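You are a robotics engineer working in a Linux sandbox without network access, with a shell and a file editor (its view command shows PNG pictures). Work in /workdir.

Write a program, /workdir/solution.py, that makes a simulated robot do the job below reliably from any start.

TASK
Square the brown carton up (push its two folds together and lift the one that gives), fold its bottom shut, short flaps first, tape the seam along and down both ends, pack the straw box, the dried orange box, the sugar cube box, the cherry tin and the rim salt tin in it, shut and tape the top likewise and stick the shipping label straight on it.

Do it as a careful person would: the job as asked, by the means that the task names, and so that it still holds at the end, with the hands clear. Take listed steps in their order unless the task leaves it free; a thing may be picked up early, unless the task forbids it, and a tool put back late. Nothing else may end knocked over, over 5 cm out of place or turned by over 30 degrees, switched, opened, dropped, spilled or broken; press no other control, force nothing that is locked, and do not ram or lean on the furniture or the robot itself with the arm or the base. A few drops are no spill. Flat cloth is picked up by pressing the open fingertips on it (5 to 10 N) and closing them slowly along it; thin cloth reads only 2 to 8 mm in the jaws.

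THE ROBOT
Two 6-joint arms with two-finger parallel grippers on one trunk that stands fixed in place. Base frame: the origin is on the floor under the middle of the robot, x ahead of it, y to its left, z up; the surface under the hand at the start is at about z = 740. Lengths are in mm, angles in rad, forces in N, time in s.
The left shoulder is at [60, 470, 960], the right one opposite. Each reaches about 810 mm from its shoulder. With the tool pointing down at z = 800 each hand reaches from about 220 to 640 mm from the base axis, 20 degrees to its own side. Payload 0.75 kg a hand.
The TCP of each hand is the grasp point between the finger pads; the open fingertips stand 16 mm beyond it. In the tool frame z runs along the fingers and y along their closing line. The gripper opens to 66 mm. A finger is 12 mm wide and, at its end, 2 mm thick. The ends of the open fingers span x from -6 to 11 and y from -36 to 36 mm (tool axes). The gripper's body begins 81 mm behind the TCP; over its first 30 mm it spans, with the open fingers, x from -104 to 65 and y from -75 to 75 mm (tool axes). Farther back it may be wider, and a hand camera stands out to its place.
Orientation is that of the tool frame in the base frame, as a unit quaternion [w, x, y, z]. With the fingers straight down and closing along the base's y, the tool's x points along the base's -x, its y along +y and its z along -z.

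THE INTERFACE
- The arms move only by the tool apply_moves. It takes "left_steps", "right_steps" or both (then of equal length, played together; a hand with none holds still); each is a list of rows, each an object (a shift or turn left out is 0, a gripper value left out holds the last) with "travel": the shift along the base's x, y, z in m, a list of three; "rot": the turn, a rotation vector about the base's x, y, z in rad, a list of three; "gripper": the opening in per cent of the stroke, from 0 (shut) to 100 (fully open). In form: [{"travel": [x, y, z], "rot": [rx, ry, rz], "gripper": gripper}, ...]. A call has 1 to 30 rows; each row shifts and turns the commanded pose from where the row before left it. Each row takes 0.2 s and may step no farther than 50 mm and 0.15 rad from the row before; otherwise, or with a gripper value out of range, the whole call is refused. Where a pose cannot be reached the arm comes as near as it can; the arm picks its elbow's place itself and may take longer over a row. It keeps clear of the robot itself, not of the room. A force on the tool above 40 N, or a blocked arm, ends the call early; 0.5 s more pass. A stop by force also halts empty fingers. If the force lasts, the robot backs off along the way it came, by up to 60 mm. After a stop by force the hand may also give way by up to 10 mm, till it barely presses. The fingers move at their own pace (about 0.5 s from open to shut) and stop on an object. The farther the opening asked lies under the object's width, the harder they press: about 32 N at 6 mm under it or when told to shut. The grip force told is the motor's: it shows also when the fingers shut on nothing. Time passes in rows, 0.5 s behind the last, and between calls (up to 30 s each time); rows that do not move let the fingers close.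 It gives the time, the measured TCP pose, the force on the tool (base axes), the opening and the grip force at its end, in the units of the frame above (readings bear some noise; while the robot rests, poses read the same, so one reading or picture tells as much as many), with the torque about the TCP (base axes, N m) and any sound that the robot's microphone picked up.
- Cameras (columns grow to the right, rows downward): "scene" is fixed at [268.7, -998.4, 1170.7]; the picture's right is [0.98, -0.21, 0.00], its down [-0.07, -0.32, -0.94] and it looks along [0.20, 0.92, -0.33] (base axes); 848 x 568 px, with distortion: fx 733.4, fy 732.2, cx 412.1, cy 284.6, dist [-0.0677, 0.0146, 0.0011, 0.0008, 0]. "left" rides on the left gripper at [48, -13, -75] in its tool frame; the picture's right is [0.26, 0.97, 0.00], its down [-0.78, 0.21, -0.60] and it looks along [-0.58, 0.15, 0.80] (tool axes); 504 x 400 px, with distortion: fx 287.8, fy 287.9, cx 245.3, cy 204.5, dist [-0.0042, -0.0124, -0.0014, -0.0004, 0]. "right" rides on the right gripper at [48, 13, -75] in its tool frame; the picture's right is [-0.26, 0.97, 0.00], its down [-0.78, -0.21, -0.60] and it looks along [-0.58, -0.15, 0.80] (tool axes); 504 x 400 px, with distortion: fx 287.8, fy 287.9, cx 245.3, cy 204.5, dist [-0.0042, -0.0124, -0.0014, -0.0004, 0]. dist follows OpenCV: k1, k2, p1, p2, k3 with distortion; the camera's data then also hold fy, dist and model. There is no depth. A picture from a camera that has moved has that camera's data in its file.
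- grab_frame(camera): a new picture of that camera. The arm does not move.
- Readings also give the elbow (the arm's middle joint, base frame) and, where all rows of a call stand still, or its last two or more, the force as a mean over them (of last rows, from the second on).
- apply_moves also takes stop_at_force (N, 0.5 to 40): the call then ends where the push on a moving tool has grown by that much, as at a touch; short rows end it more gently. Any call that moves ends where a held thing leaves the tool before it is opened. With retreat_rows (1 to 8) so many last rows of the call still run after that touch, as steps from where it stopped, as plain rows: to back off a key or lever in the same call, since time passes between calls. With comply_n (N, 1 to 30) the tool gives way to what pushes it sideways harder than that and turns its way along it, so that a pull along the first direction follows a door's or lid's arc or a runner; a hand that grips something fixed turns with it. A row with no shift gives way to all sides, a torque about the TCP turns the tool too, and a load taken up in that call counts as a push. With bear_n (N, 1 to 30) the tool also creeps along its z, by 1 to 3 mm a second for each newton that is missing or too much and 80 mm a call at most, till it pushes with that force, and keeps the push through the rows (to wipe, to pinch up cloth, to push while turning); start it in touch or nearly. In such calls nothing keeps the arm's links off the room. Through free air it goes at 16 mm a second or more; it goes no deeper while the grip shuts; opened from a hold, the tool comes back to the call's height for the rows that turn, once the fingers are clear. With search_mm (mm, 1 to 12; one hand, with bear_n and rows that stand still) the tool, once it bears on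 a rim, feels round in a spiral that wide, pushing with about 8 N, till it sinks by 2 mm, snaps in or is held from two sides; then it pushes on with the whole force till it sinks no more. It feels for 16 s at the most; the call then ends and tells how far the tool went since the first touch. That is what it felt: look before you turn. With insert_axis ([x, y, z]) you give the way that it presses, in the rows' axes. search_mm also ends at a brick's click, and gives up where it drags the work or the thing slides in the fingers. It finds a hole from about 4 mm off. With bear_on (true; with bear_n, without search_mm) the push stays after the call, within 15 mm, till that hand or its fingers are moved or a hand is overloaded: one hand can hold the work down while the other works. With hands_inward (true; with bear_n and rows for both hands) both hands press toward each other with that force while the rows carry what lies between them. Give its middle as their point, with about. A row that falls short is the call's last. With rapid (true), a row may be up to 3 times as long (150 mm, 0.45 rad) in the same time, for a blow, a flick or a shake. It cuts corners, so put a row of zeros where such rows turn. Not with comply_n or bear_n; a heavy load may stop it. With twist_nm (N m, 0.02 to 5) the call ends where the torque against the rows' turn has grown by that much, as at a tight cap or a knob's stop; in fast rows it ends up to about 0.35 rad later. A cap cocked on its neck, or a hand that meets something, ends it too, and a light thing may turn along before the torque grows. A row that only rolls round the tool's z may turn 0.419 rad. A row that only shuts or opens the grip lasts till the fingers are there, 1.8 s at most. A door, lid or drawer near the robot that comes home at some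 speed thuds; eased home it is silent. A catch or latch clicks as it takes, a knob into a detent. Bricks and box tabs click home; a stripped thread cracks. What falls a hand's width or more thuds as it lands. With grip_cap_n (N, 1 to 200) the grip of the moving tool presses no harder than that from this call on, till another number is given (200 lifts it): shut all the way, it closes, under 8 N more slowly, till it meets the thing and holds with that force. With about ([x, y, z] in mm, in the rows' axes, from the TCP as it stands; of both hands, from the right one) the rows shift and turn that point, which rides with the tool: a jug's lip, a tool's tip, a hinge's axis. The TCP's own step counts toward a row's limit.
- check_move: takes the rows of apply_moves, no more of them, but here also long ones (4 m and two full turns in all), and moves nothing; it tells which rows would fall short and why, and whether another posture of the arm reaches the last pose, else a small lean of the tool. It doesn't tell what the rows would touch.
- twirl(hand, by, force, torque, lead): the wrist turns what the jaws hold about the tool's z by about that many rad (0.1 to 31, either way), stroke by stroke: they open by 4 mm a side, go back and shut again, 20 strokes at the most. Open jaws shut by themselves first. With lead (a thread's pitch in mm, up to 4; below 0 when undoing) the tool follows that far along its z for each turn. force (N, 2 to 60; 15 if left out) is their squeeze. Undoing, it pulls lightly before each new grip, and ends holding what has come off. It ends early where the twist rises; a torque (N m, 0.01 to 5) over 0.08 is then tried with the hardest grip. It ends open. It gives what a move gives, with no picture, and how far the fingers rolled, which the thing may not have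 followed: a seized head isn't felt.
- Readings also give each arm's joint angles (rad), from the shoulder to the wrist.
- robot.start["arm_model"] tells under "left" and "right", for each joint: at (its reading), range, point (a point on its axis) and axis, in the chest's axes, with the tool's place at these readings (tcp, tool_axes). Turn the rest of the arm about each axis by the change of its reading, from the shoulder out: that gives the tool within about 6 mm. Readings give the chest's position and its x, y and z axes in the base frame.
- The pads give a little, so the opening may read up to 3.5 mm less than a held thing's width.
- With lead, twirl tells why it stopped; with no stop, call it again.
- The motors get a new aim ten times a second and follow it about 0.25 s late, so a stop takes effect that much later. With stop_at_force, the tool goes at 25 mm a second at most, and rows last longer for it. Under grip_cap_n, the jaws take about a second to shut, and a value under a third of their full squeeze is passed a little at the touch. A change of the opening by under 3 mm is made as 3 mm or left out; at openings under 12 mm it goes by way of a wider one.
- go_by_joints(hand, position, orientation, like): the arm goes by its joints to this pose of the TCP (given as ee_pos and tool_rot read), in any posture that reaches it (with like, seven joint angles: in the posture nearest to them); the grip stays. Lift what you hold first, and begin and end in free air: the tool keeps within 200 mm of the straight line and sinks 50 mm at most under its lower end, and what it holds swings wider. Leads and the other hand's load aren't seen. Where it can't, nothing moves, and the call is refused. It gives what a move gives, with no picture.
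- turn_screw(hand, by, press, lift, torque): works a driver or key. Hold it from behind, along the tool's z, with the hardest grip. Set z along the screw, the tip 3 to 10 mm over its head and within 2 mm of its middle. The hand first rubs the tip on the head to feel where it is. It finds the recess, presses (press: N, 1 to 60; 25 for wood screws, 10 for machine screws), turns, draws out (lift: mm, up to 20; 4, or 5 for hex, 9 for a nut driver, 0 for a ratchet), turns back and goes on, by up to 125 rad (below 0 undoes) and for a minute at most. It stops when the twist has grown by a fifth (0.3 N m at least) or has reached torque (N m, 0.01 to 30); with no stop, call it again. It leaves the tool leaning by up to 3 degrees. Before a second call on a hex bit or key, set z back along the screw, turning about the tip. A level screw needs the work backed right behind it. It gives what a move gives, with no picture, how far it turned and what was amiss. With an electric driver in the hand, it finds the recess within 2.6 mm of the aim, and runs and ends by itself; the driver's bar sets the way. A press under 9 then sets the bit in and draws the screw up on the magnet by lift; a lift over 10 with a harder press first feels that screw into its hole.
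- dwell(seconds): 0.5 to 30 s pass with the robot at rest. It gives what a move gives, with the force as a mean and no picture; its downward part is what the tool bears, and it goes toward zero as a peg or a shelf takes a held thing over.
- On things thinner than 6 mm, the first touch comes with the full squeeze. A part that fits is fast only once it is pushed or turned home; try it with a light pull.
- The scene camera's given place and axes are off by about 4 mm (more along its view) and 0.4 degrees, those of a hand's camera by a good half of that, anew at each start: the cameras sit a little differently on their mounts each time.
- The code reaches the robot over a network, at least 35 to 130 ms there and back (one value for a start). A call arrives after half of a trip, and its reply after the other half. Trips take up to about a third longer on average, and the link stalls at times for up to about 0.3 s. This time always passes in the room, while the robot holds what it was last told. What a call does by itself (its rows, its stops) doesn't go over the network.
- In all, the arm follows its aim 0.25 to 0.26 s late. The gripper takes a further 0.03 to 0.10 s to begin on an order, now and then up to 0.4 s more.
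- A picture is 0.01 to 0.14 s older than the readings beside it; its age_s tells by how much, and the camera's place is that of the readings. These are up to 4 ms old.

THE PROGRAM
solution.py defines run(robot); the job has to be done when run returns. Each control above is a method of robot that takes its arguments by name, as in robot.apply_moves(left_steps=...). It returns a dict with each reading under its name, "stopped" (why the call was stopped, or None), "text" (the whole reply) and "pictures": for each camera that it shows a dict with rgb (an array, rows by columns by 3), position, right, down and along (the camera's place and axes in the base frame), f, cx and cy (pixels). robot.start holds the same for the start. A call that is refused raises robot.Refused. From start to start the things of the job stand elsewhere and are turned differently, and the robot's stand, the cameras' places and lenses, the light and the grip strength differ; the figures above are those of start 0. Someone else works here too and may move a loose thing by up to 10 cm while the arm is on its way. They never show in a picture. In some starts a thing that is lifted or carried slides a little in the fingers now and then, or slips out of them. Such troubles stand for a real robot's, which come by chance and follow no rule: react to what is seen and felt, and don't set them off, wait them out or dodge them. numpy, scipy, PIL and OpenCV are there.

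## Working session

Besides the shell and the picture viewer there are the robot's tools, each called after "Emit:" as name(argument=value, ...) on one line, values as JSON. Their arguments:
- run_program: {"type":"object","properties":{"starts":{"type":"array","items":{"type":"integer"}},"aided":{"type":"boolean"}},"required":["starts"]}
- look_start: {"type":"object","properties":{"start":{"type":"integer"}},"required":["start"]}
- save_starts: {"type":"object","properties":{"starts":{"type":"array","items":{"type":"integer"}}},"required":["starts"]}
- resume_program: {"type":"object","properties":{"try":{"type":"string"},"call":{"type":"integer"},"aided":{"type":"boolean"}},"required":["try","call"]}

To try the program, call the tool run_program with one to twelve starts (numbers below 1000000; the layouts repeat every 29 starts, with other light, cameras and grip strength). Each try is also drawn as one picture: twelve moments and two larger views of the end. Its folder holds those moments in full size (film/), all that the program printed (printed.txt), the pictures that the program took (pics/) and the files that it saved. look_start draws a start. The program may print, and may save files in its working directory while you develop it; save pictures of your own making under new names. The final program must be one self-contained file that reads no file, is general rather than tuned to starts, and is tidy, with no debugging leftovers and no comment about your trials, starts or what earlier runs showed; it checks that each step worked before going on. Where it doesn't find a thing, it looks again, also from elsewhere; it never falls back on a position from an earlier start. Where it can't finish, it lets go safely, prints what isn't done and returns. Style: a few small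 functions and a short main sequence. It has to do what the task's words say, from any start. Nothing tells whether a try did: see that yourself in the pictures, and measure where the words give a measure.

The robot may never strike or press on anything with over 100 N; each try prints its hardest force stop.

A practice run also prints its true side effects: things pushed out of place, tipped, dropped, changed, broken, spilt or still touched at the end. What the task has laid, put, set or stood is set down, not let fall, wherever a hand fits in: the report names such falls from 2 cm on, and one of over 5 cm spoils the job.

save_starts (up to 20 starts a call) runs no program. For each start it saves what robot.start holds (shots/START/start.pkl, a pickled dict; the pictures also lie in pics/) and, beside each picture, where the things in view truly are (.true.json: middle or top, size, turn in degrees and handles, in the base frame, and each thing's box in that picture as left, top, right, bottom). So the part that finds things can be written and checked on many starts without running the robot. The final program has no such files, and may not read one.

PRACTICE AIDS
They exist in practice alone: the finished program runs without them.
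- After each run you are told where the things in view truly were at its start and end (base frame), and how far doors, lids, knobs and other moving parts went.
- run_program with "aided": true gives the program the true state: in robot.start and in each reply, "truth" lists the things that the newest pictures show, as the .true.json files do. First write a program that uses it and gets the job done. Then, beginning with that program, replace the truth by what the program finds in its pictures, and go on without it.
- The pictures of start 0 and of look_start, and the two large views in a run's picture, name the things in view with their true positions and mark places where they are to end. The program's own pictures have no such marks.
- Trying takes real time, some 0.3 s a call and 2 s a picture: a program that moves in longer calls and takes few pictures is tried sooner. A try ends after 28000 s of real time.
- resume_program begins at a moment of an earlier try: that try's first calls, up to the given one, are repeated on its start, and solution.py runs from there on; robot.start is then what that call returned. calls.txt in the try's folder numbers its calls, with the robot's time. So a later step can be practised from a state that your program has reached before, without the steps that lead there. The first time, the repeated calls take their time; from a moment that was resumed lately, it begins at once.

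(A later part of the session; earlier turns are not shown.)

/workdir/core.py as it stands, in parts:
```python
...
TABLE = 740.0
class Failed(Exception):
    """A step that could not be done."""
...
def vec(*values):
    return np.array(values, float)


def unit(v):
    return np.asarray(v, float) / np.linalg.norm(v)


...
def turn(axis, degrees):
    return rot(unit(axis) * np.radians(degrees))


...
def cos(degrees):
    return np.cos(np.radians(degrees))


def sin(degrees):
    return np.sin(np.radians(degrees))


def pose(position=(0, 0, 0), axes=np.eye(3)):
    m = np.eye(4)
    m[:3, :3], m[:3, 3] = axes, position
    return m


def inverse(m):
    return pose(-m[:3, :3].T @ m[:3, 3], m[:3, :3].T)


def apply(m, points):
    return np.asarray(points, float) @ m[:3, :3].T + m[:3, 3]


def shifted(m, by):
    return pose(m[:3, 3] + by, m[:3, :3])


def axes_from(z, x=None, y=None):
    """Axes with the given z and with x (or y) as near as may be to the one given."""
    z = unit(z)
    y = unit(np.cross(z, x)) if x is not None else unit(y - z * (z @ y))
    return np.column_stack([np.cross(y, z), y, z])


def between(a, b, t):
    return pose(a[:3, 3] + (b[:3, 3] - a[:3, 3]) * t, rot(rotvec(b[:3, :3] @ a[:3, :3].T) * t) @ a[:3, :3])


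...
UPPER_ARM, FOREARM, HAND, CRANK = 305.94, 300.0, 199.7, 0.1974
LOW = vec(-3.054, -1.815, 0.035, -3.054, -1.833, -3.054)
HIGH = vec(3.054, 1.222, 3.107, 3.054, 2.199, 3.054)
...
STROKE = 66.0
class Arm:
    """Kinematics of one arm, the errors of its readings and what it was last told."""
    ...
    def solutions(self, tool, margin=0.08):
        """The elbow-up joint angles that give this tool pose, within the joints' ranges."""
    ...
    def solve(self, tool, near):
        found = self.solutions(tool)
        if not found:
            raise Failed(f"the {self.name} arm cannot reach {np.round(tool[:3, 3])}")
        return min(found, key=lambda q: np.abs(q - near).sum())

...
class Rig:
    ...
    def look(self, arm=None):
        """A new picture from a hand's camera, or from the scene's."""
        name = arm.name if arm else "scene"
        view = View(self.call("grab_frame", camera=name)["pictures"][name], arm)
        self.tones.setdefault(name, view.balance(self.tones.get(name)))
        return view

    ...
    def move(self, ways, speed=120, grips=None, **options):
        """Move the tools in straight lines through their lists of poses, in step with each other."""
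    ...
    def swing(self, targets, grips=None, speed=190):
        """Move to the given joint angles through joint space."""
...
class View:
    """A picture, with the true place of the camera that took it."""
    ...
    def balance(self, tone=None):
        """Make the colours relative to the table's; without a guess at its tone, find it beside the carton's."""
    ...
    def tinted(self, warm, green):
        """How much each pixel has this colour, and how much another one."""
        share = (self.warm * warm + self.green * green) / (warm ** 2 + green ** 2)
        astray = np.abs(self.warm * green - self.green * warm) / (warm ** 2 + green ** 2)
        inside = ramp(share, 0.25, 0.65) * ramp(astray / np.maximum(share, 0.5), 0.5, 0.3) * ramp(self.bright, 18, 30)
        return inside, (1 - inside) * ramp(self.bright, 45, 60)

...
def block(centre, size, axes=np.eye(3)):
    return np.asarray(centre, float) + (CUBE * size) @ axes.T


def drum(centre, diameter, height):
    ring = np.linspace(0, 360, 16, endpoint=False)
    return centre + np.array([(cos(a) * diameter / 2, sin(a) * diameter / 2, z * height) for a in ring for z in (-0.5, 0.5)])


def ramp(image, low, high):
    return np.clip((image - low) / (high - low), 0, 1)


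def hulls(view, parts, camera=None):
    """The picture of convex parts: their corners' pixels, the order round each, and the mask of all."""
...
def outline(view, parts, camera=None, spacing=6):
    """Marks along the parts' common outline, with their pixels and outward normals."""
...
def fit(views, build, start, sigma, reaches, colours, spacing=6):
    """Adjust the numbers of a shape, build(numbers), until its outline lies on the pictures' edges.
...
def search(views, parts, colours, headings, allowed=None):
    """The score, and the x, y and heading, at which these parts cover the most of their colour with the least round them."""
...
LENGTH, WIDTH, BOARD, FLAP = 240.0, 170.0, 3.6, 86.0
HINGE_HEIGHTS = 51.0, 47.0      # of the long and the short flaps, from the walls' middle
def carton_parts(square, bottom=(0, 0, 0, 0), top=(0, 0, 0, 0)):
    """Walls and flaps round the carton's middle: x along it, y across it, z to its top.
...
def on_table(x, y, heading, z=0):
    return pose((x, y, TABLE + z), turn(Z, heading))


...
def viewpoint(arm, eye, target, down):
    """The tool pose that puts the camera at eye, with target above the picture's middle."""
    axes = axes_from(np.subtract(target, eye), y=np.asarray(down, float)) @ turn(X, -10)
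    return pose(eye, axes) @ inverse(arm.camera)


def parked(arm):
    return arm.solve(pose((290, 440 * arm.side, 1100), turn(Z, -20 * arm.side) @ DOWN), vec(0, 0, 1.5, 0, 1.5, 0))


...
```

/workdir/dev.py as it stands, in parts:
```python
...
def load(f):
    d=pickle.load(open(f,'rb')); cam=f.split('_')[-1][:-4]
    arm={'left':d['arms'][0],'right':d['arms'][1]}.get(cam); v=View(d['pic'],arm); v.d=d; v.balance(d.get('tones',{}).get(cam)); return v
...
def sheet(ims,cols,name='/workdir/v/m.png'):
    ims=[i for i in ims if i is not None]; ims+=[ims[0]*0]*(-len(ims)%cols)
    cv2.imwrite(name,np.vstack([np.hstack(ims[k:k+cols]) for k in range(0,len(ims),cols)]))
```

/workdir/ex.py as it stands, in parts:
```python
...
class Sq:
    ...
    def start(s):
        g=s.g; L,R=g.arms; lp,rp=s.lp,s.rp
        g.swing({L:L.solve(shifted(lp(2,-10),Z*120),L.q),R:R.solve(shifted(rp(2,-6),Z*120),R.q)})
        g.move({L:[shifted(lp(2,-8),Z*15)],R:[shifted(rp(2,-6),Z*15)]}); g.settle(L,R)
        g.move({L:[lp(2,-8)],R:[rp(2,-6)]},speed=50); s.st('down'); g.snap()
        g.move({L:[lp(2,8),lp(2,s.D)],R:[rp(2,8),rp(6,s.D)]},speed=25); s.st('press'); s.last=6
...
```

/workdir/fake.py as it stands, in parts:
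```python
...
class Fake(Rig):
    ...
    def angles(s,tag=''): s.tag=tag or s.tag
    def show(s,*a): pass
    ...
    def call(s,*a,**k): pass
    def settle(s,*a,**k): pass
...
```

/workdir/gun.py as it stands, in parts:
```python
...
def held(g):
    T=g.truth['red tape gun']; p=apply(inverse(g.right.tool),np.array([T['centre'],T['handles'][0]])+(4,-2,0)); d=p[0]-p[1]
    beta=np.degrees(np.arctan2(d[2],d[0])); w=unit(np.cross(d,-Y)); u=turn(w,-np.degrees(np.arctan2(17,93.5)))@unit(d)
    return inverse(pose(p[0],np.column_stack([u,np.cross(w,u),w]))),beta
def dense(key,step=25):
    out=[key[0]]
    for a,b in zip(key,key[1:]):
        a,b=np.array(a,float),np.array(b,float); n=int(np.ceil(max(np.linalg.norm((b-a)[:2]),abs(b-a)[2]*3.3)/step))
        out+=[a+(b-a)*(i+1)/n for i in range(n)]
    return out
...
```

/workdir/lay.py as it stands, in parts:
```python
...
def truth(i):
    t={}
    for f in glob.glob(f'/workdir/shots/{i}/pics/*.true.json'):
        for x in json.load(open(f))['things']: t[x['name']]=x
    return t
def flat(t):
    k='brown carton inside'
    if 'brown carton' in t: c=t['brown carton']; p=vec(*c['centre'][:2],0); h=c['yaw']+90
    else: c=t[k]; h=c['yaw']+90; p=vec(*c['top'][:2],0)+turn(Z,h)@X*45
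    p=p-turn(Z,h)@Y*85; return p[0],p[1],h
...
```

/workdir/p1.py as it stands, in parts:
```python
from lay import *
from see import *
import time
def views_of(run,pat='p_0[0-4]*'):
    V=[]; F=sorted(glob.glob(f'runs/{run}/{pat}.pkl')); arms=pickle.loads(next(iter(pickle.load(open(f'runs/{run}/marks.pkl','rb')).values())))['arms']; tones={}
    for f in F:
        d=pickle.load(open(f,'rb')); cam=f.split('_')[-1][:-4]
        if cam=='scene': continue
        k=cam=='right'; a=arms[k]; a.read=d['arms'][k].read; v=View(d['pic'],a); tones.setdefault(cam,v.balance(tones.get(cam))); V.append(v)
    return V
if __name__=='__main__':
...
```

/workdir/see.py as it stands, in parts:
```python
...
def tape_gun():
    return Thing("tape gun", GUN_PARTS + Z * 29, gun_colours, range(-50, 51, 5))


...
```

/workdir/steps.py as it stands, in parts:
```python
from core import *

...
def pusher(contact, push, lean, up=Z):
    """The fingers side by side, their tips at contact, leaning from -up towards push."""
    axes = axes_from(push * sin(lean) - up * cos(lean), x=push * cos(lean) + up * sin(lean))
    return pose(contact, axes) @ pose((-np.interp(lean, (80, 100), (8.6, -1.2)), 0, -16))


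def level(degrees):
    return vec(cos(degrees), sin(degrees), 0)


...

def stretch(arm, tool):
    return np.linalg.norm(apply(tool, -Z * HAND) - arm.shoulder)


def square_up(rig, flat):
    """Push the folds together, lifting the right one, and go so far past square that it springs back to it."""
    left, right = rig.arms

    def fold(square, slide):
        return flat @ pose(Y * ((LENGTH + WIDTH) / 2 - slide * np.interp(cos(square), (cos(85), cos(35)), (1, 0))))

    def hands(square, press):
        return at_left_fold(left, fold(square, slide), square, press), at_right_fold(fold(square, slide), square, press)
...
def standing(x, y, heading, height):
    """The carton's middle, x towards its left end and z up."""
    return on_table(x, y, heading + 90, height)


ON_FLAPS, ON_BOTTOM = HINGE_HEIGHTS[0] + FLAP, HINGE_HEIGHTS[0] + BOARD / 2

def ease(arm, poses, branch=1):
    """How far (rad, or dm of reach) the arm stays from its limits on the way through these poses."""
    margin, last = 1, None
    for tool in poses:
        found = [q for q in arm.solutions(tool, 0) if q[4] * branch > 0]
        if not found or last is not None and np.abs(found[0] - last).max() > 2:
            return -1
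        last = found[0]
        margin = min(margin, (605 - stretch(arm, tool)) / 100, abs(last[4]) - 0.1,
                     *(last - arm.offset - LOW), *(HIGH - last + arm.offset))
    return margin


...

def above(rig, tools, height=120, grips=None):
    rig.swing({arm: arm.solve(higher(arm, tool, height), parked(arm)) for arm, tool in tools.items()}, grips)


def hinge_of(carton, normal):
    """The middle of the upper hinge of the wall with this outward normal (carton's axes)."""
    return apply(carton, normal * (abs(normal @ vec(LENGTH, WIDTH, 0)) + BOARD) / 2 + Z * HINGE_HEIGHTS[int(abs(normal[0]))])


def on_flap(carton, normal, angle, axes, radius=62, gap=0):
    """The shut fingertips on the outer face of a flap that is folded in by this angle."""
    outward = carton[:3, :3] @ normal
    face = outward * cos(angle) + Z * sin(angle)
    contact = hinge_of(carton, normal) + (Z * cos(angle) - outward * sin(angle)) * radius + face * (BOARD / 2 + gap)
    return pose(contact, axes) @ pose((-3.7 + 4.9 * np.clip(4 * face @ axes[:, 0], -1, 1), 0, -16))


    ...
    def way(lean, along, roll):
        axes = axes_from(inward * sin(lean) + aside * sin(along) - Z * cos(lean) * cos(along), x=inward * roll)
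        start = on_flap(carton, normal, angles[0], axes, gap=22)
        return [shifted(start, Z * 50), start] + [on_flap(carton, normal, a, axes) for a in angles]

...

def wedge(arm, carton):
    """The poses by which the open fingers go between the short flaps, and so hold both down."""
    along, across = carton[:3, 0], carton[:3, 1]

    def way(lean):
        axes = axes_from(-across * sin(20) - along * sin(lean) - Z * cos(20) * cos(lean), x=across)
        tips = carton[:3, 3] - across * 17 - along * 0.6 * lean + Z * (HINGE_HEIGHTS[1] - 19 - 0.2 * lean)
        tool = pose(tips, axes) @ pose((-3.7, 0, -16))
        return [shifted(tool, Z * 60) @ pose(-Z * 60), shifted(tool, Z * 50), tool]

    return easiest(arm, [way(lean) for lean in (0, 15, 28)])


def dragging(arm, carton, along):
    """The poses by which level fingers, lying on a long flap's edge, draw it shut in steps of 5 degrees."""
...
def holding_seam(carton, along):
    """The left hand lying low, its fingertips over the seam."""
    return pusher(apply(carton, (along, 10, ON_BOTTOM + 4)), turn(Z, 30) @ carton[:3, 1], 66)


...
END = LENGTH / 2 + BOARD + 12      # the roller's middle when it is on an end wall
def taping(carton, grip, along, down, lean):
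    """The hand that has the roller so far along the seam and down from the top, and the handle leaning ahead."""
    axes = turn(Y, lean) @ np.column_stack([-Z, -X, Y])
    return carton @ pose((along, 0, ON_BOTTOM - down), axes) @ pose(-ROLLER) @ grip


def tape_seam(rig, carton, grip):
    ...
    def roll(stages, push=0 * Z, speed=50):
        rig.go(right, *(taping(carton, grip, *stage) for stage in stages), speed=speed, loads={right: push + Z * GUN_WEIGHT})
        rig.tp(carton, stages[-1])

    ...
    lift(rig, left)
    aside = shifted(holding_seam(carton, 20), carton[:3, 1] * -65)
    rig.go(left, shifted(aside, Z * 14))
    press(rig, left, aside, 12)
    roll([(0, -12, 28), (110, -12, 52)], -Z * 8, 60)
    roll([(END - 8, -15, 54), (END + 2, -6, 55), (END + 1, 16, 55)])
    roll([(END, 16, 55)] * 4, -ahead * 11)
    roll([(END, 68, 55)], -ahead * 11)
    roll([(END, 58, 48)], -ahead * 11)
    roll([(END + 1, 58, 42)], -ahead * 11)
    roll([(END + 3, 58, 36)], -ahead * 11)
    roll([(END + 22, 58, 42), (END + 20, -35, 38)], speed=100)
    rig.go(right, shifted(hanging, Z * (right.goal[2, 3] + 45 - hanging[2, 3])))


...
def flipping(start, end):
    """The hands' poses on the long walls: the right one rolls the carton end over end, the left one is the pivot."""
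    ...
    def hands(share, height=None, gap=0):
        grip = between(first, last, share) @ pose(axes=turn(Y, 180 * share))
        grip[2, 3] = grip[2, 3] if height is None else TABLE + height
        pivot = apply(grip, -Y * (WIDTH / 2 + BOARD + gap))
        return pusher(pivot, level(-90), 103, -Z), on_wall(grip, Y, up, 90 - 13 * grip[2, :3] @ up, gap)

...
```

View /workdir/v/m.png

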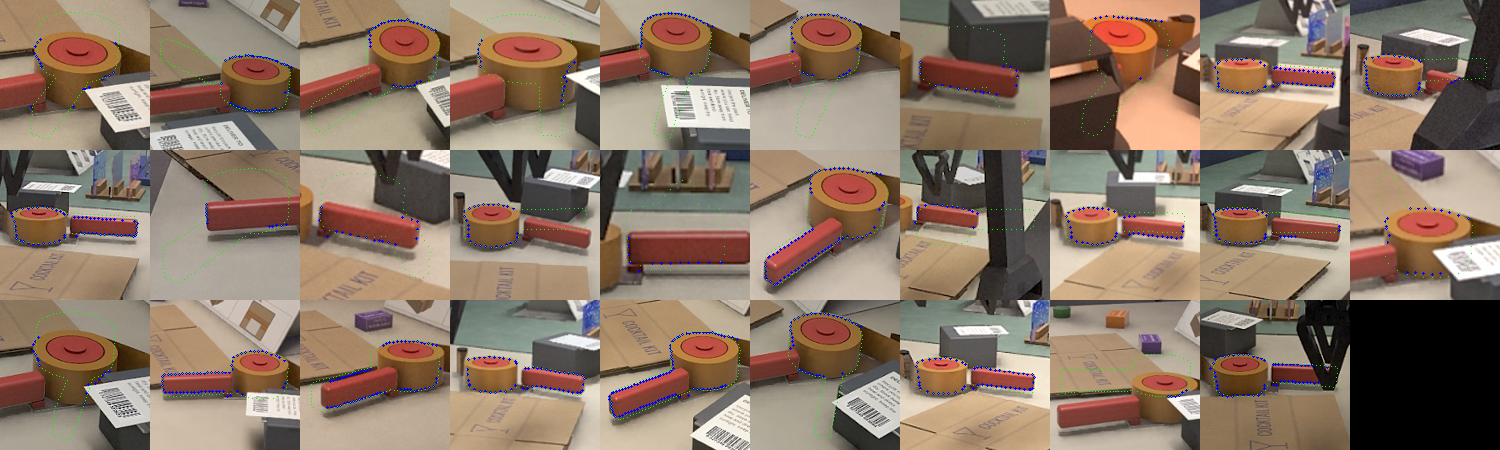

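```bash
cd /workdir && cat > p3.py <<'E'
from p1 import *
G={}
for i in range(29):
    st=pickle.load(open(f'shots/{i}/start.pkl','rb')); v=View(st['pictures']['scene']); v.balance(); t=truth(i); f=flat(t); th=tape_gun()
    ins=th.colours(v)[0]; ins=ins*(v.warm<2.5)
    def sc(x):
        m=hulls(v,apply(on_table(*x),th.parts))[2]; r=cv2.dilate(m,np.ones((13,13),np.uint8))-m
        return (ins[m>0].sum()-.6*m.sum()*0.3)/max(m.sum(),3000)-ins[r>0].sum()/max(r.sum(),1)*.5
    C=[vec(f[0]+a,f[1]+b,h) for a in range(-20,141,20) for b in range(-400,-239,20) for h in range(-30,41,14)]
    C=sorted(C,key=sc)[-5:]
    p,m=max((fit([v],lambda x:apply(on_table(*x),th.parts),c,vec(30,30,30),(20,12,6,3),th.colours,4) for c in C),key=lambda e:e[1])
    G[i]=dict(centre=(p[0],p[1],769),yaw=p[2]); print(f"{i}: {m:.1f} {p[0]:.0f},{p[1]:.0f},{p[2]:.0f} rel {p[0]-f[0]:.0f},{p[1]-f[1]:.0f}",end=' | ' if i%3<2 else '\n')
pickle.dump(G,open('guns.pkl','wb'))
E
python p3.py
```

```text
0: 0.4 520,-372,8 rel 45,-322 | 1: 0.3 598,-224,1 rel 140,-264 | 2: 0.4 515,-309,8 rel 40,-309
3: 0.3 477,-300,5 rel 52,-300 | 4: 0.4 620,-344,1 rel 154,-245 | 5: 0.4 502,-225,-4 rel 124,-289
6: 0.4 535,-384,-4 rel 114,-247 | 7: 0.2 412,-307,-1 rel 37,-307 | 8: 0.5 478,-329,-5 rel 53,-329
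9: 0.5 572,-217,-5 rel 47,-317 | 10: 0.6 480,-339,-4 rel 55,-339 | 11: 0.6 460,-327,5 rel 64,-263
12: 0.4 545,-430,-8 rel 84,-298 | 13: 0.6 546,-356,-9 rel 103,-346 | 14: 0.4 521,-394,5 rel 46,-344
15: 0.4 523,-360,6 rel 48,-310 | 16: 0.6 473,-301,3 rel 83,-275 | 17: 0.5 521,-253,-18 rel 99,-284
18: 0.6 513,-351,-8 rel 38,-301 | 19: 0.3 422,-417,6 rel 47,-317 | 20: 0.3 514,-364,7 rel 39,-314
21: 0.5 517,-278,-13 rel 113,-247 | 22: 0.4 471,-299,12 rel 88,-279 | 23: 0.6 526,-333,-8 rel 92,-297
24: 0.3 438,-246,17 rel 41,-276 | 25: 0.3 572,-259,-6 rel 137,-302 | 26: 0.6 506,-348,-2 rel 121,-280
27: 0.4 470,-298,5 rel 45,-298 | 28: 0.5 424,-312,-7 rel 39,-298 | 
```

```bash
cd /workdir && cat > see.py <<'E'
from core import *


# ---------------------------------------------------------------- the things on the table

class Thing:
    """Something that lies on the table: how it looks, the room that it takes and where it was last seen."""

    def __init__(self, name, parts, colours, headings, bulk=None):
        self.name, self.parts, self.colours, self.headings = name, np.array(parts), colours, headings
        self.size = np.ptp(self.parts, axis=(0, 1))
        self.bulk = bulk or [(Z * self.size[2] / 2, self.size)]
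        self.pose = None

    def solids(self, at=None):
        return [((self.pose if at is None else at) @ pose(centre), size) for centre, size in self.bulk]

    def find(self, views, allowed):
        """True if the pictures show it where it is allowed to be."""
        score, guess = search(views, self.parts, self.colours, self.headings, allowed)
        self.dbg = score, guess, 0
        if score < 0.25:
            return False
        place, matched = fit(views, lambda x: apply(on_table(*x), self.parts), guess, vec(30, 30, 30),
                             (12, 6, 3, 3), self.colours, 4)
        self.dbg = score, place, matched
        if matched > 0.3:
            self.pose = on_table(*place)
        return matched > 0.3


def box(name, size, tint):
    return Thing(name, [block(Z * size[2] / 2, size)], lambda view: view.tinted(*tint), range(-90, 90, 10))


def tin(name, diameter, height, tint):
    return Thing(name, [drum(Z * height / 2, diameter, height)], lambda view: view.tinted(*tint), [0])


def all_items():
    return [box("straw box", (140, 36, 26), (-0.62, 0.2)), box("dried orange box", (85, 52, 34), (1.14, 0.03)),
            box("sugar cube box", (70, 46, 30), (-0.36, -0.4)), tin("cherry tin", 52, 40, (0.91, -0.54)),
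            tin("rim salt tin", 54, 28, (0, 0.46))]


def gun_colours(view):
    """The red handle and the orange roll."""
    inside = ramp(view.warm - view.green / 2, 0.55, 0.85) * ramp(view.bright, 22, 35)
    return inside, (1 - inside) * ramp(view.bright, 45, 60)


GUN_PARTS = np.array([np.tile(block((-88, -17, 0), (130, 20, 36)), (4, 1)), drum(vec(36.5, 9.5, 0), 109, 48)])


def tape_gun():
    bulk = [((-88, -17, 24), (130, 20, 48)), ((36, 9, 29), (100, 100, 58)), ((115, -35, 29), (80, 56, 58))]
    return Thing("tape gun", GUN_PARTS + Z * 29, gun_colours, range(-50, 51, 5), bulk)


def paper(view):
    white = ramp(view.warm, 0.0, -0.1) * ramp(np.abs(view.green), 0.2, 0.1) * ramp(view.bright, 70, 110)
    return white, 1 - white


LABEL = vec(114, 76, 0.2)


def shipping_label():
    return Thing("shipping label", [block(Z * 75, LABEL)], paper, range(-60, 61, 5), [((12, 0, 38), (138, 100, 76))])


def near(point, radius):
    return lambda grid: np.linalg.norm(grid - point[:2], axis=-1) < radius


def aim_camera(arm, target, offsets):
    """Joint angles that show the target from the first of these offsets that the arm reaches."""
    for offset in offsets:
        for down in (X, turn(Z, -45 * arm.side) @ X, turn(Z, 45 * arm.side) @ X):
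            tool = viewpoint(arm, target + offset, target, down)
            if ease(arm, [tool]) > 0.15:
                return arm.solve(tool, parked(arm))
    raise Failed(f"the {arm.name} camera cannot be aimed at {np.round(target)}")


def locate(rig, guess, upper=(0, 0, 0, 0), arms=None):
    """Look at the erected carton. Returns its pose, the angle at its folds and those of the flaps at its z end."""
    lower, arms, views = [90 * (guess[2, 3] < TABLE + 70)] * 4, arms or rig.arms, []
    start, sigma = vec(0, 0, 0, 90, *upper), vec(30, 30, 10, 2, 4, 4, 4, 4)

    def placed(x):
        return pose(guess[:3, 3] + (x[0], x[1], 0), turn(Z, x[2]) @ guess[:3, :3])

    def build(x):
        return apply(placed(x), carton_parts(x[3], lower, x[4:]))

    for back, aside in ((60, 230), (130, 120), (-20, 290)):
        rig.swing({arm: aim_camera(arm, guess[:3, 3], [(-back - more, (aside + more) * arm.side, 330) for more in (0, 50, 100)])
                   for arm in (arms if aside > 200 else arms[-1:])}, {arm: STROKE for arm in arms})
        views += [rig.look(arm) for arm in (arms if aside > 200 else arms[-1:])]
        if len(views) > 1:
            for dx, dy in [(0, 0)] + [(dx, dy) for dx in (-55, 0, 55) for dy in (-55, 0, 55) if dx or dy]:
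                x, matched = fit(views, build, start + vec(dx, dy, 0, 0, 0, 0, 0, 0), sigma, (30, 15, 7, 3, 3), View.cardboard, 9)
                rig.dbg = x, matched
                if matched > 0.5:
                    return placed(x), x[3], x[4:]
    raise Failed("the carton was not found where it should be")


# ---------------------------------------------------------------- reach and room

def stretch(arm, tool):
    return np.linalg.norm(apply(tool, -Z * HAND) - arm.shoulder)


def ease(arm, poses):
    """How far (rad, or dm of reach) the arm stays from its limits on the way through these poses."""
    margin, last = 1, None
    for tool in poses:
        found = [q for q in arm.solutions(tool, 0) if q[4] > 0]
        if not found or last is not None and np.abs(found[0] - last).max() > 2:
            return -1
        last = found[0]
        margin = min(margin, (605 - stretch(arm, tool)) / 100, last[4] - 0.1,
                     *(last - arm.offset - LOW), *(HIGH - last + arm.offset))
    return margin


def easiest(arm, ways, enough=0.3):
    """The first of these lists of poses that the arm follows with ease, or else the easiest."""
    return max(ways, key=lambda poses: min(enough, ease(arm, poses)))


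def higher(arm, tool, height):
    """So much higher, and nearer to the shoulder where the arm would not reach."""
    out = apply(tool, -Z * HAND) + Z * height - arm.shoulder
    excess = np.linalg.norm(out[:2]) - np.sqrt(max(592 ** 2 - out[2] ** 2, 0))
    return shifted(tool, Z * height - unit(out * (1, 1, 0)) * max(excess, 0))


def lattice(low, high, spacing=25):
    axes = [np.linspace(a, b, int(np.ceil((b - a) / spacing)) + 1) for a, b in zip(low, high)]
    return np.stack(np.meshgrid(*axes), -1).reshape(-1, 3)


HAND_BODY = np.vstack([lattice((-22, -75, -105), (22, 75, -78), 30), lattice((45, -30, -97), (65, 30, -75), 30),
                       lattice((-104, -22, -135), (-60, 22, -97), 44), lattice((-30, -30, -225), (30, 30, -105), 60)])
FINGER = np.array([(x, y, z) for z, xs, thick in ((16, (-1.2, 8.6), 2), (5, (-4, 11), 7), (-6, (-7, 13), 12),
                                                  (-28, (-17, 20), 17), (-50, (-27, 27), 20)) for x in xs for y in (0, thick)])


def hand_at(tool, opening):
    finger = FINGER + Y * opening / 2
    return apply(tool, np.vstack([HAND_BODY, finger, finger * (1, -1, 1)]))


def clearance(points, solids):
    """The least distance from the points to the boxes, each a pose and a size; below 0 inside one."""
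    least = 1000
    for centre, size in solids:
        beyond = np.abs(apply(inverse(centre), points)) - np.divide(size, 2)
        least = min(least, (np.linalg.norm(np.maximum(beyond, 0), axis=-1) + np.minimum(beyond.max(-1), 0)).min())
    return least
E
python - <<'E'
s=open('/workdir/steps.py').read()
def cut(s,a,b): i=s.index(a); j=s.index(b,i); return s[:i]+s[j:]
s=s.replace('from core import *','from see import *')
s=cut(s,'def stretch(arm','def square_up')
s=cut(s,'def ease(arm','def above(rig')
s=s.replace("""    roll([(END, 58, 48)], -ahead * 11)
    roll([(END + 1, 58, 42)], -ahead * 11)
    roll([(END + 3, 58, 36)], -ahead * 11)
    roll([(END + 22, 58, 42), (END + 20, -35, 38)], speed=100)
""","""    roll([(END + 10, 66, 46), (END + 22, 58, 40), (END + 20, -35, 38)], speed=100)
""")
s=s.replace("""        pivot = apply(grip, -Y * (WIDTH / 2 + BOARD + gap))
        return pusher(pivot, level(-90), 103, -Z)""","""        pivot = apply(grip, -Y * (WIDTH / 2 + BOARD + gap) - turn(Y, -30) @ X * 20)
        return pusher(pivot, level(-90), 105, -Z)""")
s+='''

# ---------------------------------------------------------------- packing

FLOOR = -HINGE_HEIGHTS[1] + BOARD / 2
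SLOTS = (-40, 40, 15), (-68, -40, 28), (18, -40, 0), (87, -48, -26), (66, 42, -18)      # along, across, the hand's pitch


def item_grip(item, pitch, tilt=0):
    """The pads on the item's sides, the hand leaning towards its camera by pitch and sideways by tilt."""
    return pose(Z * (item.size[2] - 10), turn(X, tilt) @ turn(Y, pitch) @ turn(X, 180)) @ pose((-3.5, 0, -8))


def opening(item):
    return min(STROKE, item.size[1] + 20)


def picking(arm, item, at, yaw, pitch, tilt=0):
    """The poses by which the hand comes to an item, and lifts it higher than the carton."""
    tool = at @ pose(axes=turn(Z, yaw)) @ item_grip(item, pitch, tilt)
    return [tool @ pose(-Z * 130), tool @ pose(-Z * 35), tool, higher(arm, tool, 50), higher(arm, tool, 130), higher(arm, tool, 225)]


def yaws(item):
    return (0, 180) if len(item.headings) > 1 else range(0, 360, 20)


def swept(arm, item, way):
    """Points of the hand along its way, and of the forearm at the grasp."""
    wrist = apply(way[2], -Z * HAND)
    forearm = wrist - Z * 25 + np.outer((50, 100, 150), unit(arm.shoulder + Z * 100 - wrist))
    return np.vstack([hand_at(tool, opening(item)) for tool in way[:5]] + [forearm])


def stowing(arm, carton, item, slot):
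    """The poses that lower an item to its slot. The hand only just fits between the long flaps, so it tilts to a lane."""
    along, across, pitch = slot
    half, side = item.size[1] / 2, np.sign(across)
    tilt = np.degrees(np.arcsin(across / (item.size[2] - 5 + 100 * cos(pitch))))
    tool = carton @ pose((along, across - side * half, FLOOR + 2), turn(X, tilt)) @ pose(Y * side * half) @ item_grip(item, pitch)
    central = shifted(tool, carton[:3, 0] * -0.25 * along)
    return [higher(arm, central, 215), shifted(central, Z * 135), shifted(central, Z * 75), shifted(tool, Z * 42), tool]


def upright_solid(carton):
    return pose((*carton[:2, 3], TABLE + 95), carton[:3, :3]), (LENGTH + 12, WIDTH + 12, 190)
'''
open('/workdir/steps.py','w').write(s)
s=open('/workdir/fake.py').read()
s+='''
from see import *
def things_of(i):
    t=truth(i); items=all_items(); gun=tape_gun(); lab=shipping_label()
    for it in items: it.pose=on_table(*t[it.name]['centre'][:2],t[it.name]['yaw'])
    g=pickle.load(open('/workdir/guns.pkl','rb'))[i]; gun.pose=on_table(*g['centre'][:2],g['yaw'])
    l=t['shipping label']; lab.pose=on_table(*l['centre'][:2],l['yaw']+90)
    return items,gun,lab,on_table(*flat(t))
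'''
open('/workdir/fake.py','w').write(s)
E
cat > t11.py <<'E'
from fake import *
from steps import *
L=Arm('left',1); items=all_items()
C=standing(400,30,85,ON_BOTTOM); I=inverse(C)
walls=[(C@pose((0,s*86.8,45)),(250,3.6,186)) for s in(1,-1)]+[(C@pose((s*121.8,0,45)),(3.6,180,186)) for s in(1,-1)]+[(C@pose((0,0,FLOOR-5)),(240,170,10))]
packed=[]
for it,sl in zip(items,SLOTS):
    W=stowing(L,C,it,sl); D=[between(a,b,t) for a,b in zip(W,W[1:]) for t in np.linspace(0,1,5)]
    P=np.vstack([hand_at(T,it.size[1]+12) for T in D]); body=np.vstack([apply(T@inverse(item_grip(it,sl[2])),it.parts[0]) for T in D])
    def sdm(P,th):
        c=apply(inverse(th.pose),P)
        return clearance(P,th.solids()) if len(th.headings)>1 else np.maximum(np.hypot(c[:,0],c[:,1])-th.size[0]/2,c[:,2]-th.size[2]).min()
    print(it.name,'ease',round(ease(L,W),2),'hand-walls',[round(clearance(P,[w])) for w in walls],'item-walls',[round(clearance(body,[w])) for w in walls],'hand-items',[round(sdm(P,p)) for p in packed],'item-items',[round(sdm(body,p)) for p in packed])
    it.pose=C@pose((sl[0],sl[1],FLOOR)); packed.append(it)
for h in (70,80,90,100):
  print(h,[(x,next((y for y in range(-120,300,5) if min(ease(L,stowing(L,standing(x,y,h,ON_BOTTOM),it,sl)) for it,sl in zip(items,SLOTS))>.06),None)) for x in (320,360,400,440,480,520)])
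E
python t11.py
```

```text
straw box ease 0.37 hand-walls [8, 9, 63, 3, 6] item-walls [29, 98, 80, 10, 2] hand-items [] item-items []
dried orange box ease 0.13 hand-walls [7, 7, 59, 6, 13] item-walls [87, 22, 128, 10, 2] hand-items [8] item-items [26]
sugar cube box ease 0.11 hand-walls [10, 9, 41, 27, 11] item-walls [92, 16, 59, 99, 2] hand-items [11, 36] item-items [30, 8]
cherry tin ease -1 hand-walls [8, 7, 14, 26, 18] item-walls [92, 6, 7, 159, 2] hand-items [28, 45, 24] item-items [55, 83, 8]
rim salt tin ease 0.21 hand-walls [7, 8, 21, 25, 8] item-walls [20, 90, 27, 142, 2] hand-items [31, 48, 5, 7] item-items [9, 75, 24, 30]
70 [(320, 85), (360, 110), (400, 140), (440, 175), (480, 215), (520, 265)]
80 [(320, 85), (360, 115), (400, 150), (440, 190), (480, 240), (520, 295)]
90 [(320, 75), (360, 110), (400, 150), (440, 200), (480, 260), (520, None)]
100 [(320, 60), (360, 95), (400, 145), (440, 200), (480, 270), (520, None)]
```

```bash
cd /workdir && python - <<'E'
s=open('/workdir/steps.py').read()
a=s.index("    central = shifted(tool, carton[:3, 0] * -0.25 * along)"); b=s.index("def upright_solid")
s=s[:a]+'''    rail = tool @ pose(-Z * 92)
    entry = pose(rail[:3, 3] - carton[:3, 0] * 0.25 * along, carton[:3, :3] @ item_grip(item, max(pitch, 0))[:3, :3])
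    return [higher(arm, between(entry, rail, share) @ pose(Z * 92), height)
            for share, height in ((0, 225), (0, 150), (0.2, 95), (1, 40), (1, 0))]


'''+s[b:]
open('/workdir/steps.py','w').write(s)
E
python t11.py; sed -i 's/^SLOTS = .*/SLOTS = (-40, -40, 15), (-68, 40, 28), (18, 40, 0), (87, 48, -26), (66, -42, -14)      # along, across, the hand'"'"'s pitch/' steps.py; python t11.py
```

```text
straw box ease 0.15 hand-walls [7, 8, 67, 3, 6] item-walls [29, 67, 80, 10, 2] hand-items [] item-items []
dried orange box ease 0.21 hand-walls [6, 7, 59, 6, 13] item-walls [59, 22, 128, 10, 2] hand-items [8] item-items [26]
sugar cube box ease 0.13 hand-walls [9, 9, 40, 30, 11] item-walls [62, 24, 67, 99, 2] hand-items [11, 36] item-items [30, 9]
cherry tin ease 0.09 hand-walls [7, 7, 14, 42, 18] item-walls [60, 15, 7, 105, 2] hand-items [28, 45, 24] item-items [50, 66, 8]
rim salt tin ease 0.13 hand-walls [7, 8, 21, 37, 8] item-walls [20, 57, 27, 108, 2] hand-items [31, 48, 5, 7] item-items [9, 66, 24, 30]
70 [(320, -25), (360, -5), (400, 20), (440, 50), (480, 85), (520, 130)]
80 [(320, -20), (360, 0), (400, 25), (440, 55), (480, 95), (520, 140)]
90 [(320, -20), (360, 5), (400, 30), (440, 60), (480, 100), (520, 145)]
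100 [(320, -15), (360, 5), (400, 35), (440, 65), (480, 105), (520, 150)]
straw box ease 0.15 hand-walls [8, 7, 67, 3, 6] item-walls [67, 29, 80, 10, 2] hand-items [] item-items []
dried orange box ease 0.31 hand-walls [7, 6, 59, 6, 13] item-walls [22, 59, 128, 9, 2] hand-items [8] item-items [26]
sugar cube box ease 0.13 hand-walls [9, 9, 40, 30, 11] item-walls [24, 59, 67, 99, 2] hand-items [11, 36] item-items [30, 8]
cherry tin ease 0.13 hand-walls [7, 7, 14, 42, 18] item-walls [15, 58, 7, 105, 2] hand-items [28, 45, 24] item-items [50, 66, 8]
rim salt tin ease 0.14 hand-walls [8, 8, 14, 45, 8] item-walls [58, 19, 27, 115, 2] hand-items [32, 53, 5, 7] item-items [9, 69, 24, 30]
70 [(320, -80), (360, -60), (400, -30), (440, 5), (480, 45), (520, 95)]
80 [(320, -85), (360, -65), (400, -35), (440, -5), (480, 35), (520, 85)]
90 [(320, -90), (360, -70), (400, -45), (440, -10), (480, 25), (520, 75)]
100 [(320, -95), (360, -75), (400, -50), (440, -20), (480, 20), (520, 65)]
```

```bash
cd /workdir && python - <<'E'
s=open('/workdir/steps.py').read()
s=s.replace('''    return [higher(arm, between(entry, rail, share) @ pose(Z * 92), height)
            for share, height in ((0, 225), (0, 150), (0.2, 95), (1, 40), (1, 0))]
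''','''    inside = [shifted(between(entry, rail, share) @ pose(Z * 92), Z * height) for share, height in ((0, 105), (1, 40), (1, 0))]
    return [higher(arm, inside[0], 120), higher(arm, inside[0], 50), *inside]
''')
open('/workdir/steps.py','w').write(s)
E
python t11.py
```

```text
straw box ease 0.15 hand-walls [8, 7, 66, 3, 6] item-walls [67, 29, 80, 10, 2] hand-items [] item-items []
dried orange box ease 0.31 hand-walls [7, 6, 59, 6, 13] item-walls [22, 59, 128, 10, 2] hand-items [8] item-items [26]
sugar cube box ease 0.13 hand-walls [9, 9, 40, 29, 11] item-walls [24, 60, 67, 99, 2] hand-items [11, 36] item-items [30, 8]
cherry tin ease 0.13 hand-walls [7, 7, 14, 41, 18] item-walls [15, 58, 7, 105, 2] hand-items [28, 45, 24] item-items [50, 66, 8]
rim salt tin ease 0.14 hand-walls [8, 8, 14, 45, 8] item-walls [58, 19, 27, 115, 2] hand-items [32, 53, 5, 7] item-items [9, 68, 24, 30]
70 [(320, -40), (360, -20), (400, 0), (440, 30), (480, 65), (520, 105)]
80 [(320, -35), (360, -15), (400, 10), (440, 40), (480, 70), (520, 115)]
90 [(320, -30), (360, -10), (400, 15), (440, 45), (480, 80), (520, 120)]
100 [(320, -25), (360, -5), (400, 20), (440, 50), (480, 85), (520, 130)]
```

```bash
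cd /workdir && python - <<'E'
s=open('/workdir/steps.py').read()
a=s.index("def on_flap("); b=s.index("def wedge(")
s=s[:a]+'''def on_flap(carton, normal, angle, axes, aside, gap=0):
    """The shut fingertips on the outer face of a short flap that is folded in by this angle."""
    outward = carton[:3, :3] @ normal
    face = outward * cos(angle) + Z * sin(angle)
    contact = hinge_of(carton, normal) + (Z * cos(angle) - outward * sin(angle)) * 62 + face * (BOARD / 2 + gap)
    return pose(contact + carton[:3, 1] * aside, axes) @ pose((-3.7 + 4.9 * np.clip(4 * face @ axes[:, 0], -1, 1), 0, -16))


def folding(arm, carton, tilt):
    """The poses by which a hand folds in its short flap. Tilted, it still has its body between the long flaps."""
    normal, aside = X * arm.side, -100 * sin(tilt)
    inward = carton[:3, :3] @ -normal

    def way(lean, roll):
        axes = turn(carton[:3, 0], -tilt) @ axes_from(inward * sin(lean) - Z * cos(lean), x=inward * roll)
        start = on_flap(carton, normal, 0, axes, aside, 22)
        return [shifted(start, Z * 50), start] + [on_flap(carton, normal, a, axes, aside) for a in np.linspace(0, 130, 15)]

    return easiest(arm, [way(lean, roll) for lean in (20, 10) for roll in (1, -1)], 0.2)


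def fold_short_flaps(rig, carton):
    """Both at once, so that the carton doesn't slide, and so far in that they stay nearly shut."""
    ways = max(({arm: folding(arm, carton, tilt) for arm in rig.arms} for tilt in (0, 12, 22, 32)),
               key=lambda ways: min(0.2, *map(ease, ways, ways.values())))
    above(rig, {arm: way[0] for arm, way in ways.items()}, 0, {arm: 0 for arm in rig.arms}); rig.angles('above')
    rig.move({arm: way[1:2] for arm, way in ways.items()})
    rig.settle(*rig.arms); rig.angles('near')
    rig.move({arm: way[2:] for arm, way in ways.items()}, speed=70); rig.angles('fold'); rig.show()
    rig.call("dwell", seconds=8)
    rig.move({arm: [way[-4], way[-6], higher(arm, way[-6], 130)] for arm, way in ways.items()}); rig.angles('off')


'''+s[b:]
open('/workdir/steps.py','w').write(s)
E
cat > t12.py <<'E'
from fake import *
from steps import *
from gun import dense
L,R=Arm('left',1),Arm('right',-1)
def stroke(C,beta):
    H=pose((-52,-16,-4),turn(Y,-beta)@turn(X,180))
    return [taping(C,H,*s) for s in dense([(-END-22,55,14),(-END,55,10),(-END,-12,14),(-108,-15,16),(0,-12,28),(110,-12,52),(END+2,-6,55),(END,68,55),(END+22,58,40),(END+20,-35,38)],60)]
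def parts(x,y,h):
    o={}
    for z in (ON_FLAPS,ON_BOTTOM):
        C=standing(x,y,h,z)
        e=dict(f=max(min(ease(a,folding(a,C,t)) for a in(L,R)) for t in (22,32)),w=ease(R,wedge(R,C)),l=ease(L,dragging(L,C,90)),r=ease(R,dragging(R,C,-40)),h=ease(L,[holding_seam(C,50),shifted(holding_seam(C,20),C[:3,1]*-65)]),t=min(ease(R,stroke(C,b)) for b in(43,49)))
        if z==ON_FLAPS: W=flipping(C,standing(x,max(y+50,20),85,ON_BOTTOM)); e['p']=min(ease(a,w) for a,w in zip((L,R),zip(*W)))
        for k,v in e.items(): o[k.upper() if z==ON_BOTTOM else k]=v
    k=min(o,key=o.get); return f'{k}{o[k]*100:4.0f}'
if __name__=='__main__':
  for h in (50,56,62):
    print('h',h)
    for y in (0,-30,-60,-90,-120,-150): print(f'{y:5d}',*(parts(x,y,h) for x in (340,370,400,430,460,490)))
E
time python t12.py
```

```text
h 50
    0 t-100 t-100 t-100 f-100 f-100 f-100
  -30 t-100 t-100 t-100 f-100 f-100 f-100
  -60 t-100 t-100 t-100 t-100 f-100 f-100
  -90 p-100 p   6 p  17 p  21 f-100 f-100
 -120 p   3 p  16 f   9 f-100 f-100 f-100
 -150 f-100 f-100 f-100 f-100 f-100 f-100
h 56
    0 t-100 t-100 f-100 f-100 f-100 f-100
  -30 t-100 t-100 t-100 f-100 f-100 f-100
  -60 p  10 p  21 f  19 f-100 f-100 f-100
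  -90 p  16 T  23 f  21 f   8 f-100 f-100
 -120 f  16 f   8 f-100 f-100 f-100 f-100
 -150 f-100 f-100 f-100 f-100 f-100 f-100
h 62
    0 t   2 f-100 f-100 f-100 f-100 f-100
  -30 p  18 f  10 f-100 f-100 f-100 f-100
  -60 p  18 f  21 f-100 f-100 f-100 f-100
  -90 p  18 f  17 f   8 f-100 f-100 f-100
 -120 f   4 f-100 f-100 f-100 f-100 f-100
 -150 f-100 f-100 f-100 f-100 f-100 f-100
real	0m22.253s
user	0m22.296s
sys	0m0.113s
```

```bash
cd /workdir && cat > t13.py <<'E'
from t12 import *
def Wm(x,y,h):
    o={}
    for z in (ON_FLAPS,ON_BOTTOM):
        C=standing(x,y,h,z)
        e=dict(w=ease(R,wedge(R,C)),l=ease(L,dragging(L,C,90)),r=ease(R,dragging(R,C,-40)),h=ease(L,[holding_seam(C,50),shifted(holding_seam(C,20),C[:3,1]*-65)]),t=min(ease(R,stroke(C,b)) for b in(43,49)))
        if z==ON_FLAPS: W=flipping(C,standing(x,max(y+50,20),85,ON_BOTTOM)); e['p']=min(ease(a,w) for a,w in zip((L,R),zip(*W)))
        for k,v in e.items(): o[k.upper() if z==ON_BOTTOM else k]=v
    k=min(o,key=o.get); return f'{k}{o[k]*100:4.0f}'
def Sm(x,y,h):
    o={k:min(ease(a,folding(a,standing(x,y,h,z),0)) for a in(L,R)) for k,z in(('f',ON_FLAPS),('F',ON_BOTTOM))}
    k=min(o,key=o.get); return f'{k}{o[k]*100:4.0f}'
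xs=(340,370,400,430,460,490)
for h in (52,58,64):
    print('W h',h)
    for y in (-20,-45,-70,-100,-130): print(f'{y:5d}',*(Wm(x,y,h) for x in xs))
for h in (0,15):
    print('S h',h)
    for y in (30,0,-30,-60,-90): print(f'{y:5d}',*(Sm(x,y,h) for x in xs))
E
time python t13.py
```

```text
W h 52
  -20 t-100 t-100 t-100 t-100 t-100 t-100
  -45 t-100 t-100 t-100 t-100 t-100 t-100
  -70 p-100 p   8 t  15 t  14 t  12 p   5
 -100 p   5 p  18 T  23 p  20 p  11 p-100
 -130 p  14 T  21 p  23 p  14 p   3 p-100
W h 58
  -20 t-100 t-100 t   3 t   3 t-100 t-100
  -45 p  13 t  23 t  25 t  25 t  19 t-100
  -70 p  18 T  25 T  30 p  28 p  20 t   9
 -100 p  18 p  26 p  31 p  24 p  15 p   4
 -130 p  18 p  26 p  26 p  18 p   9 p-100
W h 64
  -20 p  17 p  25 p  33 t  16 t-100 t-100
  -45 p  18 p  26 p  34 t  28 t   7 t-100
  -70 p  18 p  26 p  34 p  31 t  18 t-100
 -100 p  18 p  26 T  31 p  26 p  19 t   8
 -130 p  18 p  26 p  28 p  21 p  13 p   1
S h 0
   30 F  52 F  58 F  55 F  49 f  35 f  13
    0 F  55 F  61 F  61 F  55 F  48 f  31
  -30 F  52 F  58 F  55 F  49 f  35 f  13
  -60 F  50 F  54 F  48 f  35 f  15 f-100
  -90 F  49 F  47 f  32 f  14 f-100 f-100
S h 15
   30 F  39 F  44 f  45 f  23 f-100 f-100
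    0 f  35 f  41 f  46 f  37 f  14 f-100
  -30 f  29 f  35 f  40 f  44 f  26 f-100
  -60 f  25 f  30 f  35 f  39 f  35 f  12
  -90 f  20 f  25 f  30 f  31 f  13 f-100
real	0m14.767s
user	0m14.850s
sys	0m0.100s
```

```bash
cd /workdir && cat > p4.py <<'E'
from gun import *
import glob
ims=[]
for f in ['runs/082_start0/p_163_right.pkl','runs/080_start0/p_165_right.pkl','runs/080_start0/p_189_right.pkl','runs/077_start0/p_165_right.pkl','runs/077_start0/p_190_right.pkl','runs/067_start0/p_175_right.pkl']:
    v=load(f); T={t['name']:t for t in v.d['truth']}['red tape gun']
    class G: pass
    g=G(); g.truth={'red tape gun':T}; g.right=v.arm; H,b=held(g); print(np.round(H[:3,3],1),round(b,1))
    im=v.rgb[:,:,::-1].copy(); P=apply(v.tool@inverse(H),GUN_PARTS); m,at,n=outline(v,P,spacing=6)
    for p in at: cv2.circle(im,tuple(np.round(p).astype(int).tolist()),1,(0,255,0),-1)
    ims.append(im)
sheet(ims,3)
E
python p4.py
```

```text
[-53.6 -15.9  -4. ] 45.5
[-51.4 -15.8  -4.1] 47.2
[-53.  -16.4  -4.6] 47.3
[-53.1 -15.5  -6.5] 51.6
[-50.9 -16.6  -6.1] 50.0
[-50.  -17.   -4.1] 30.9
```

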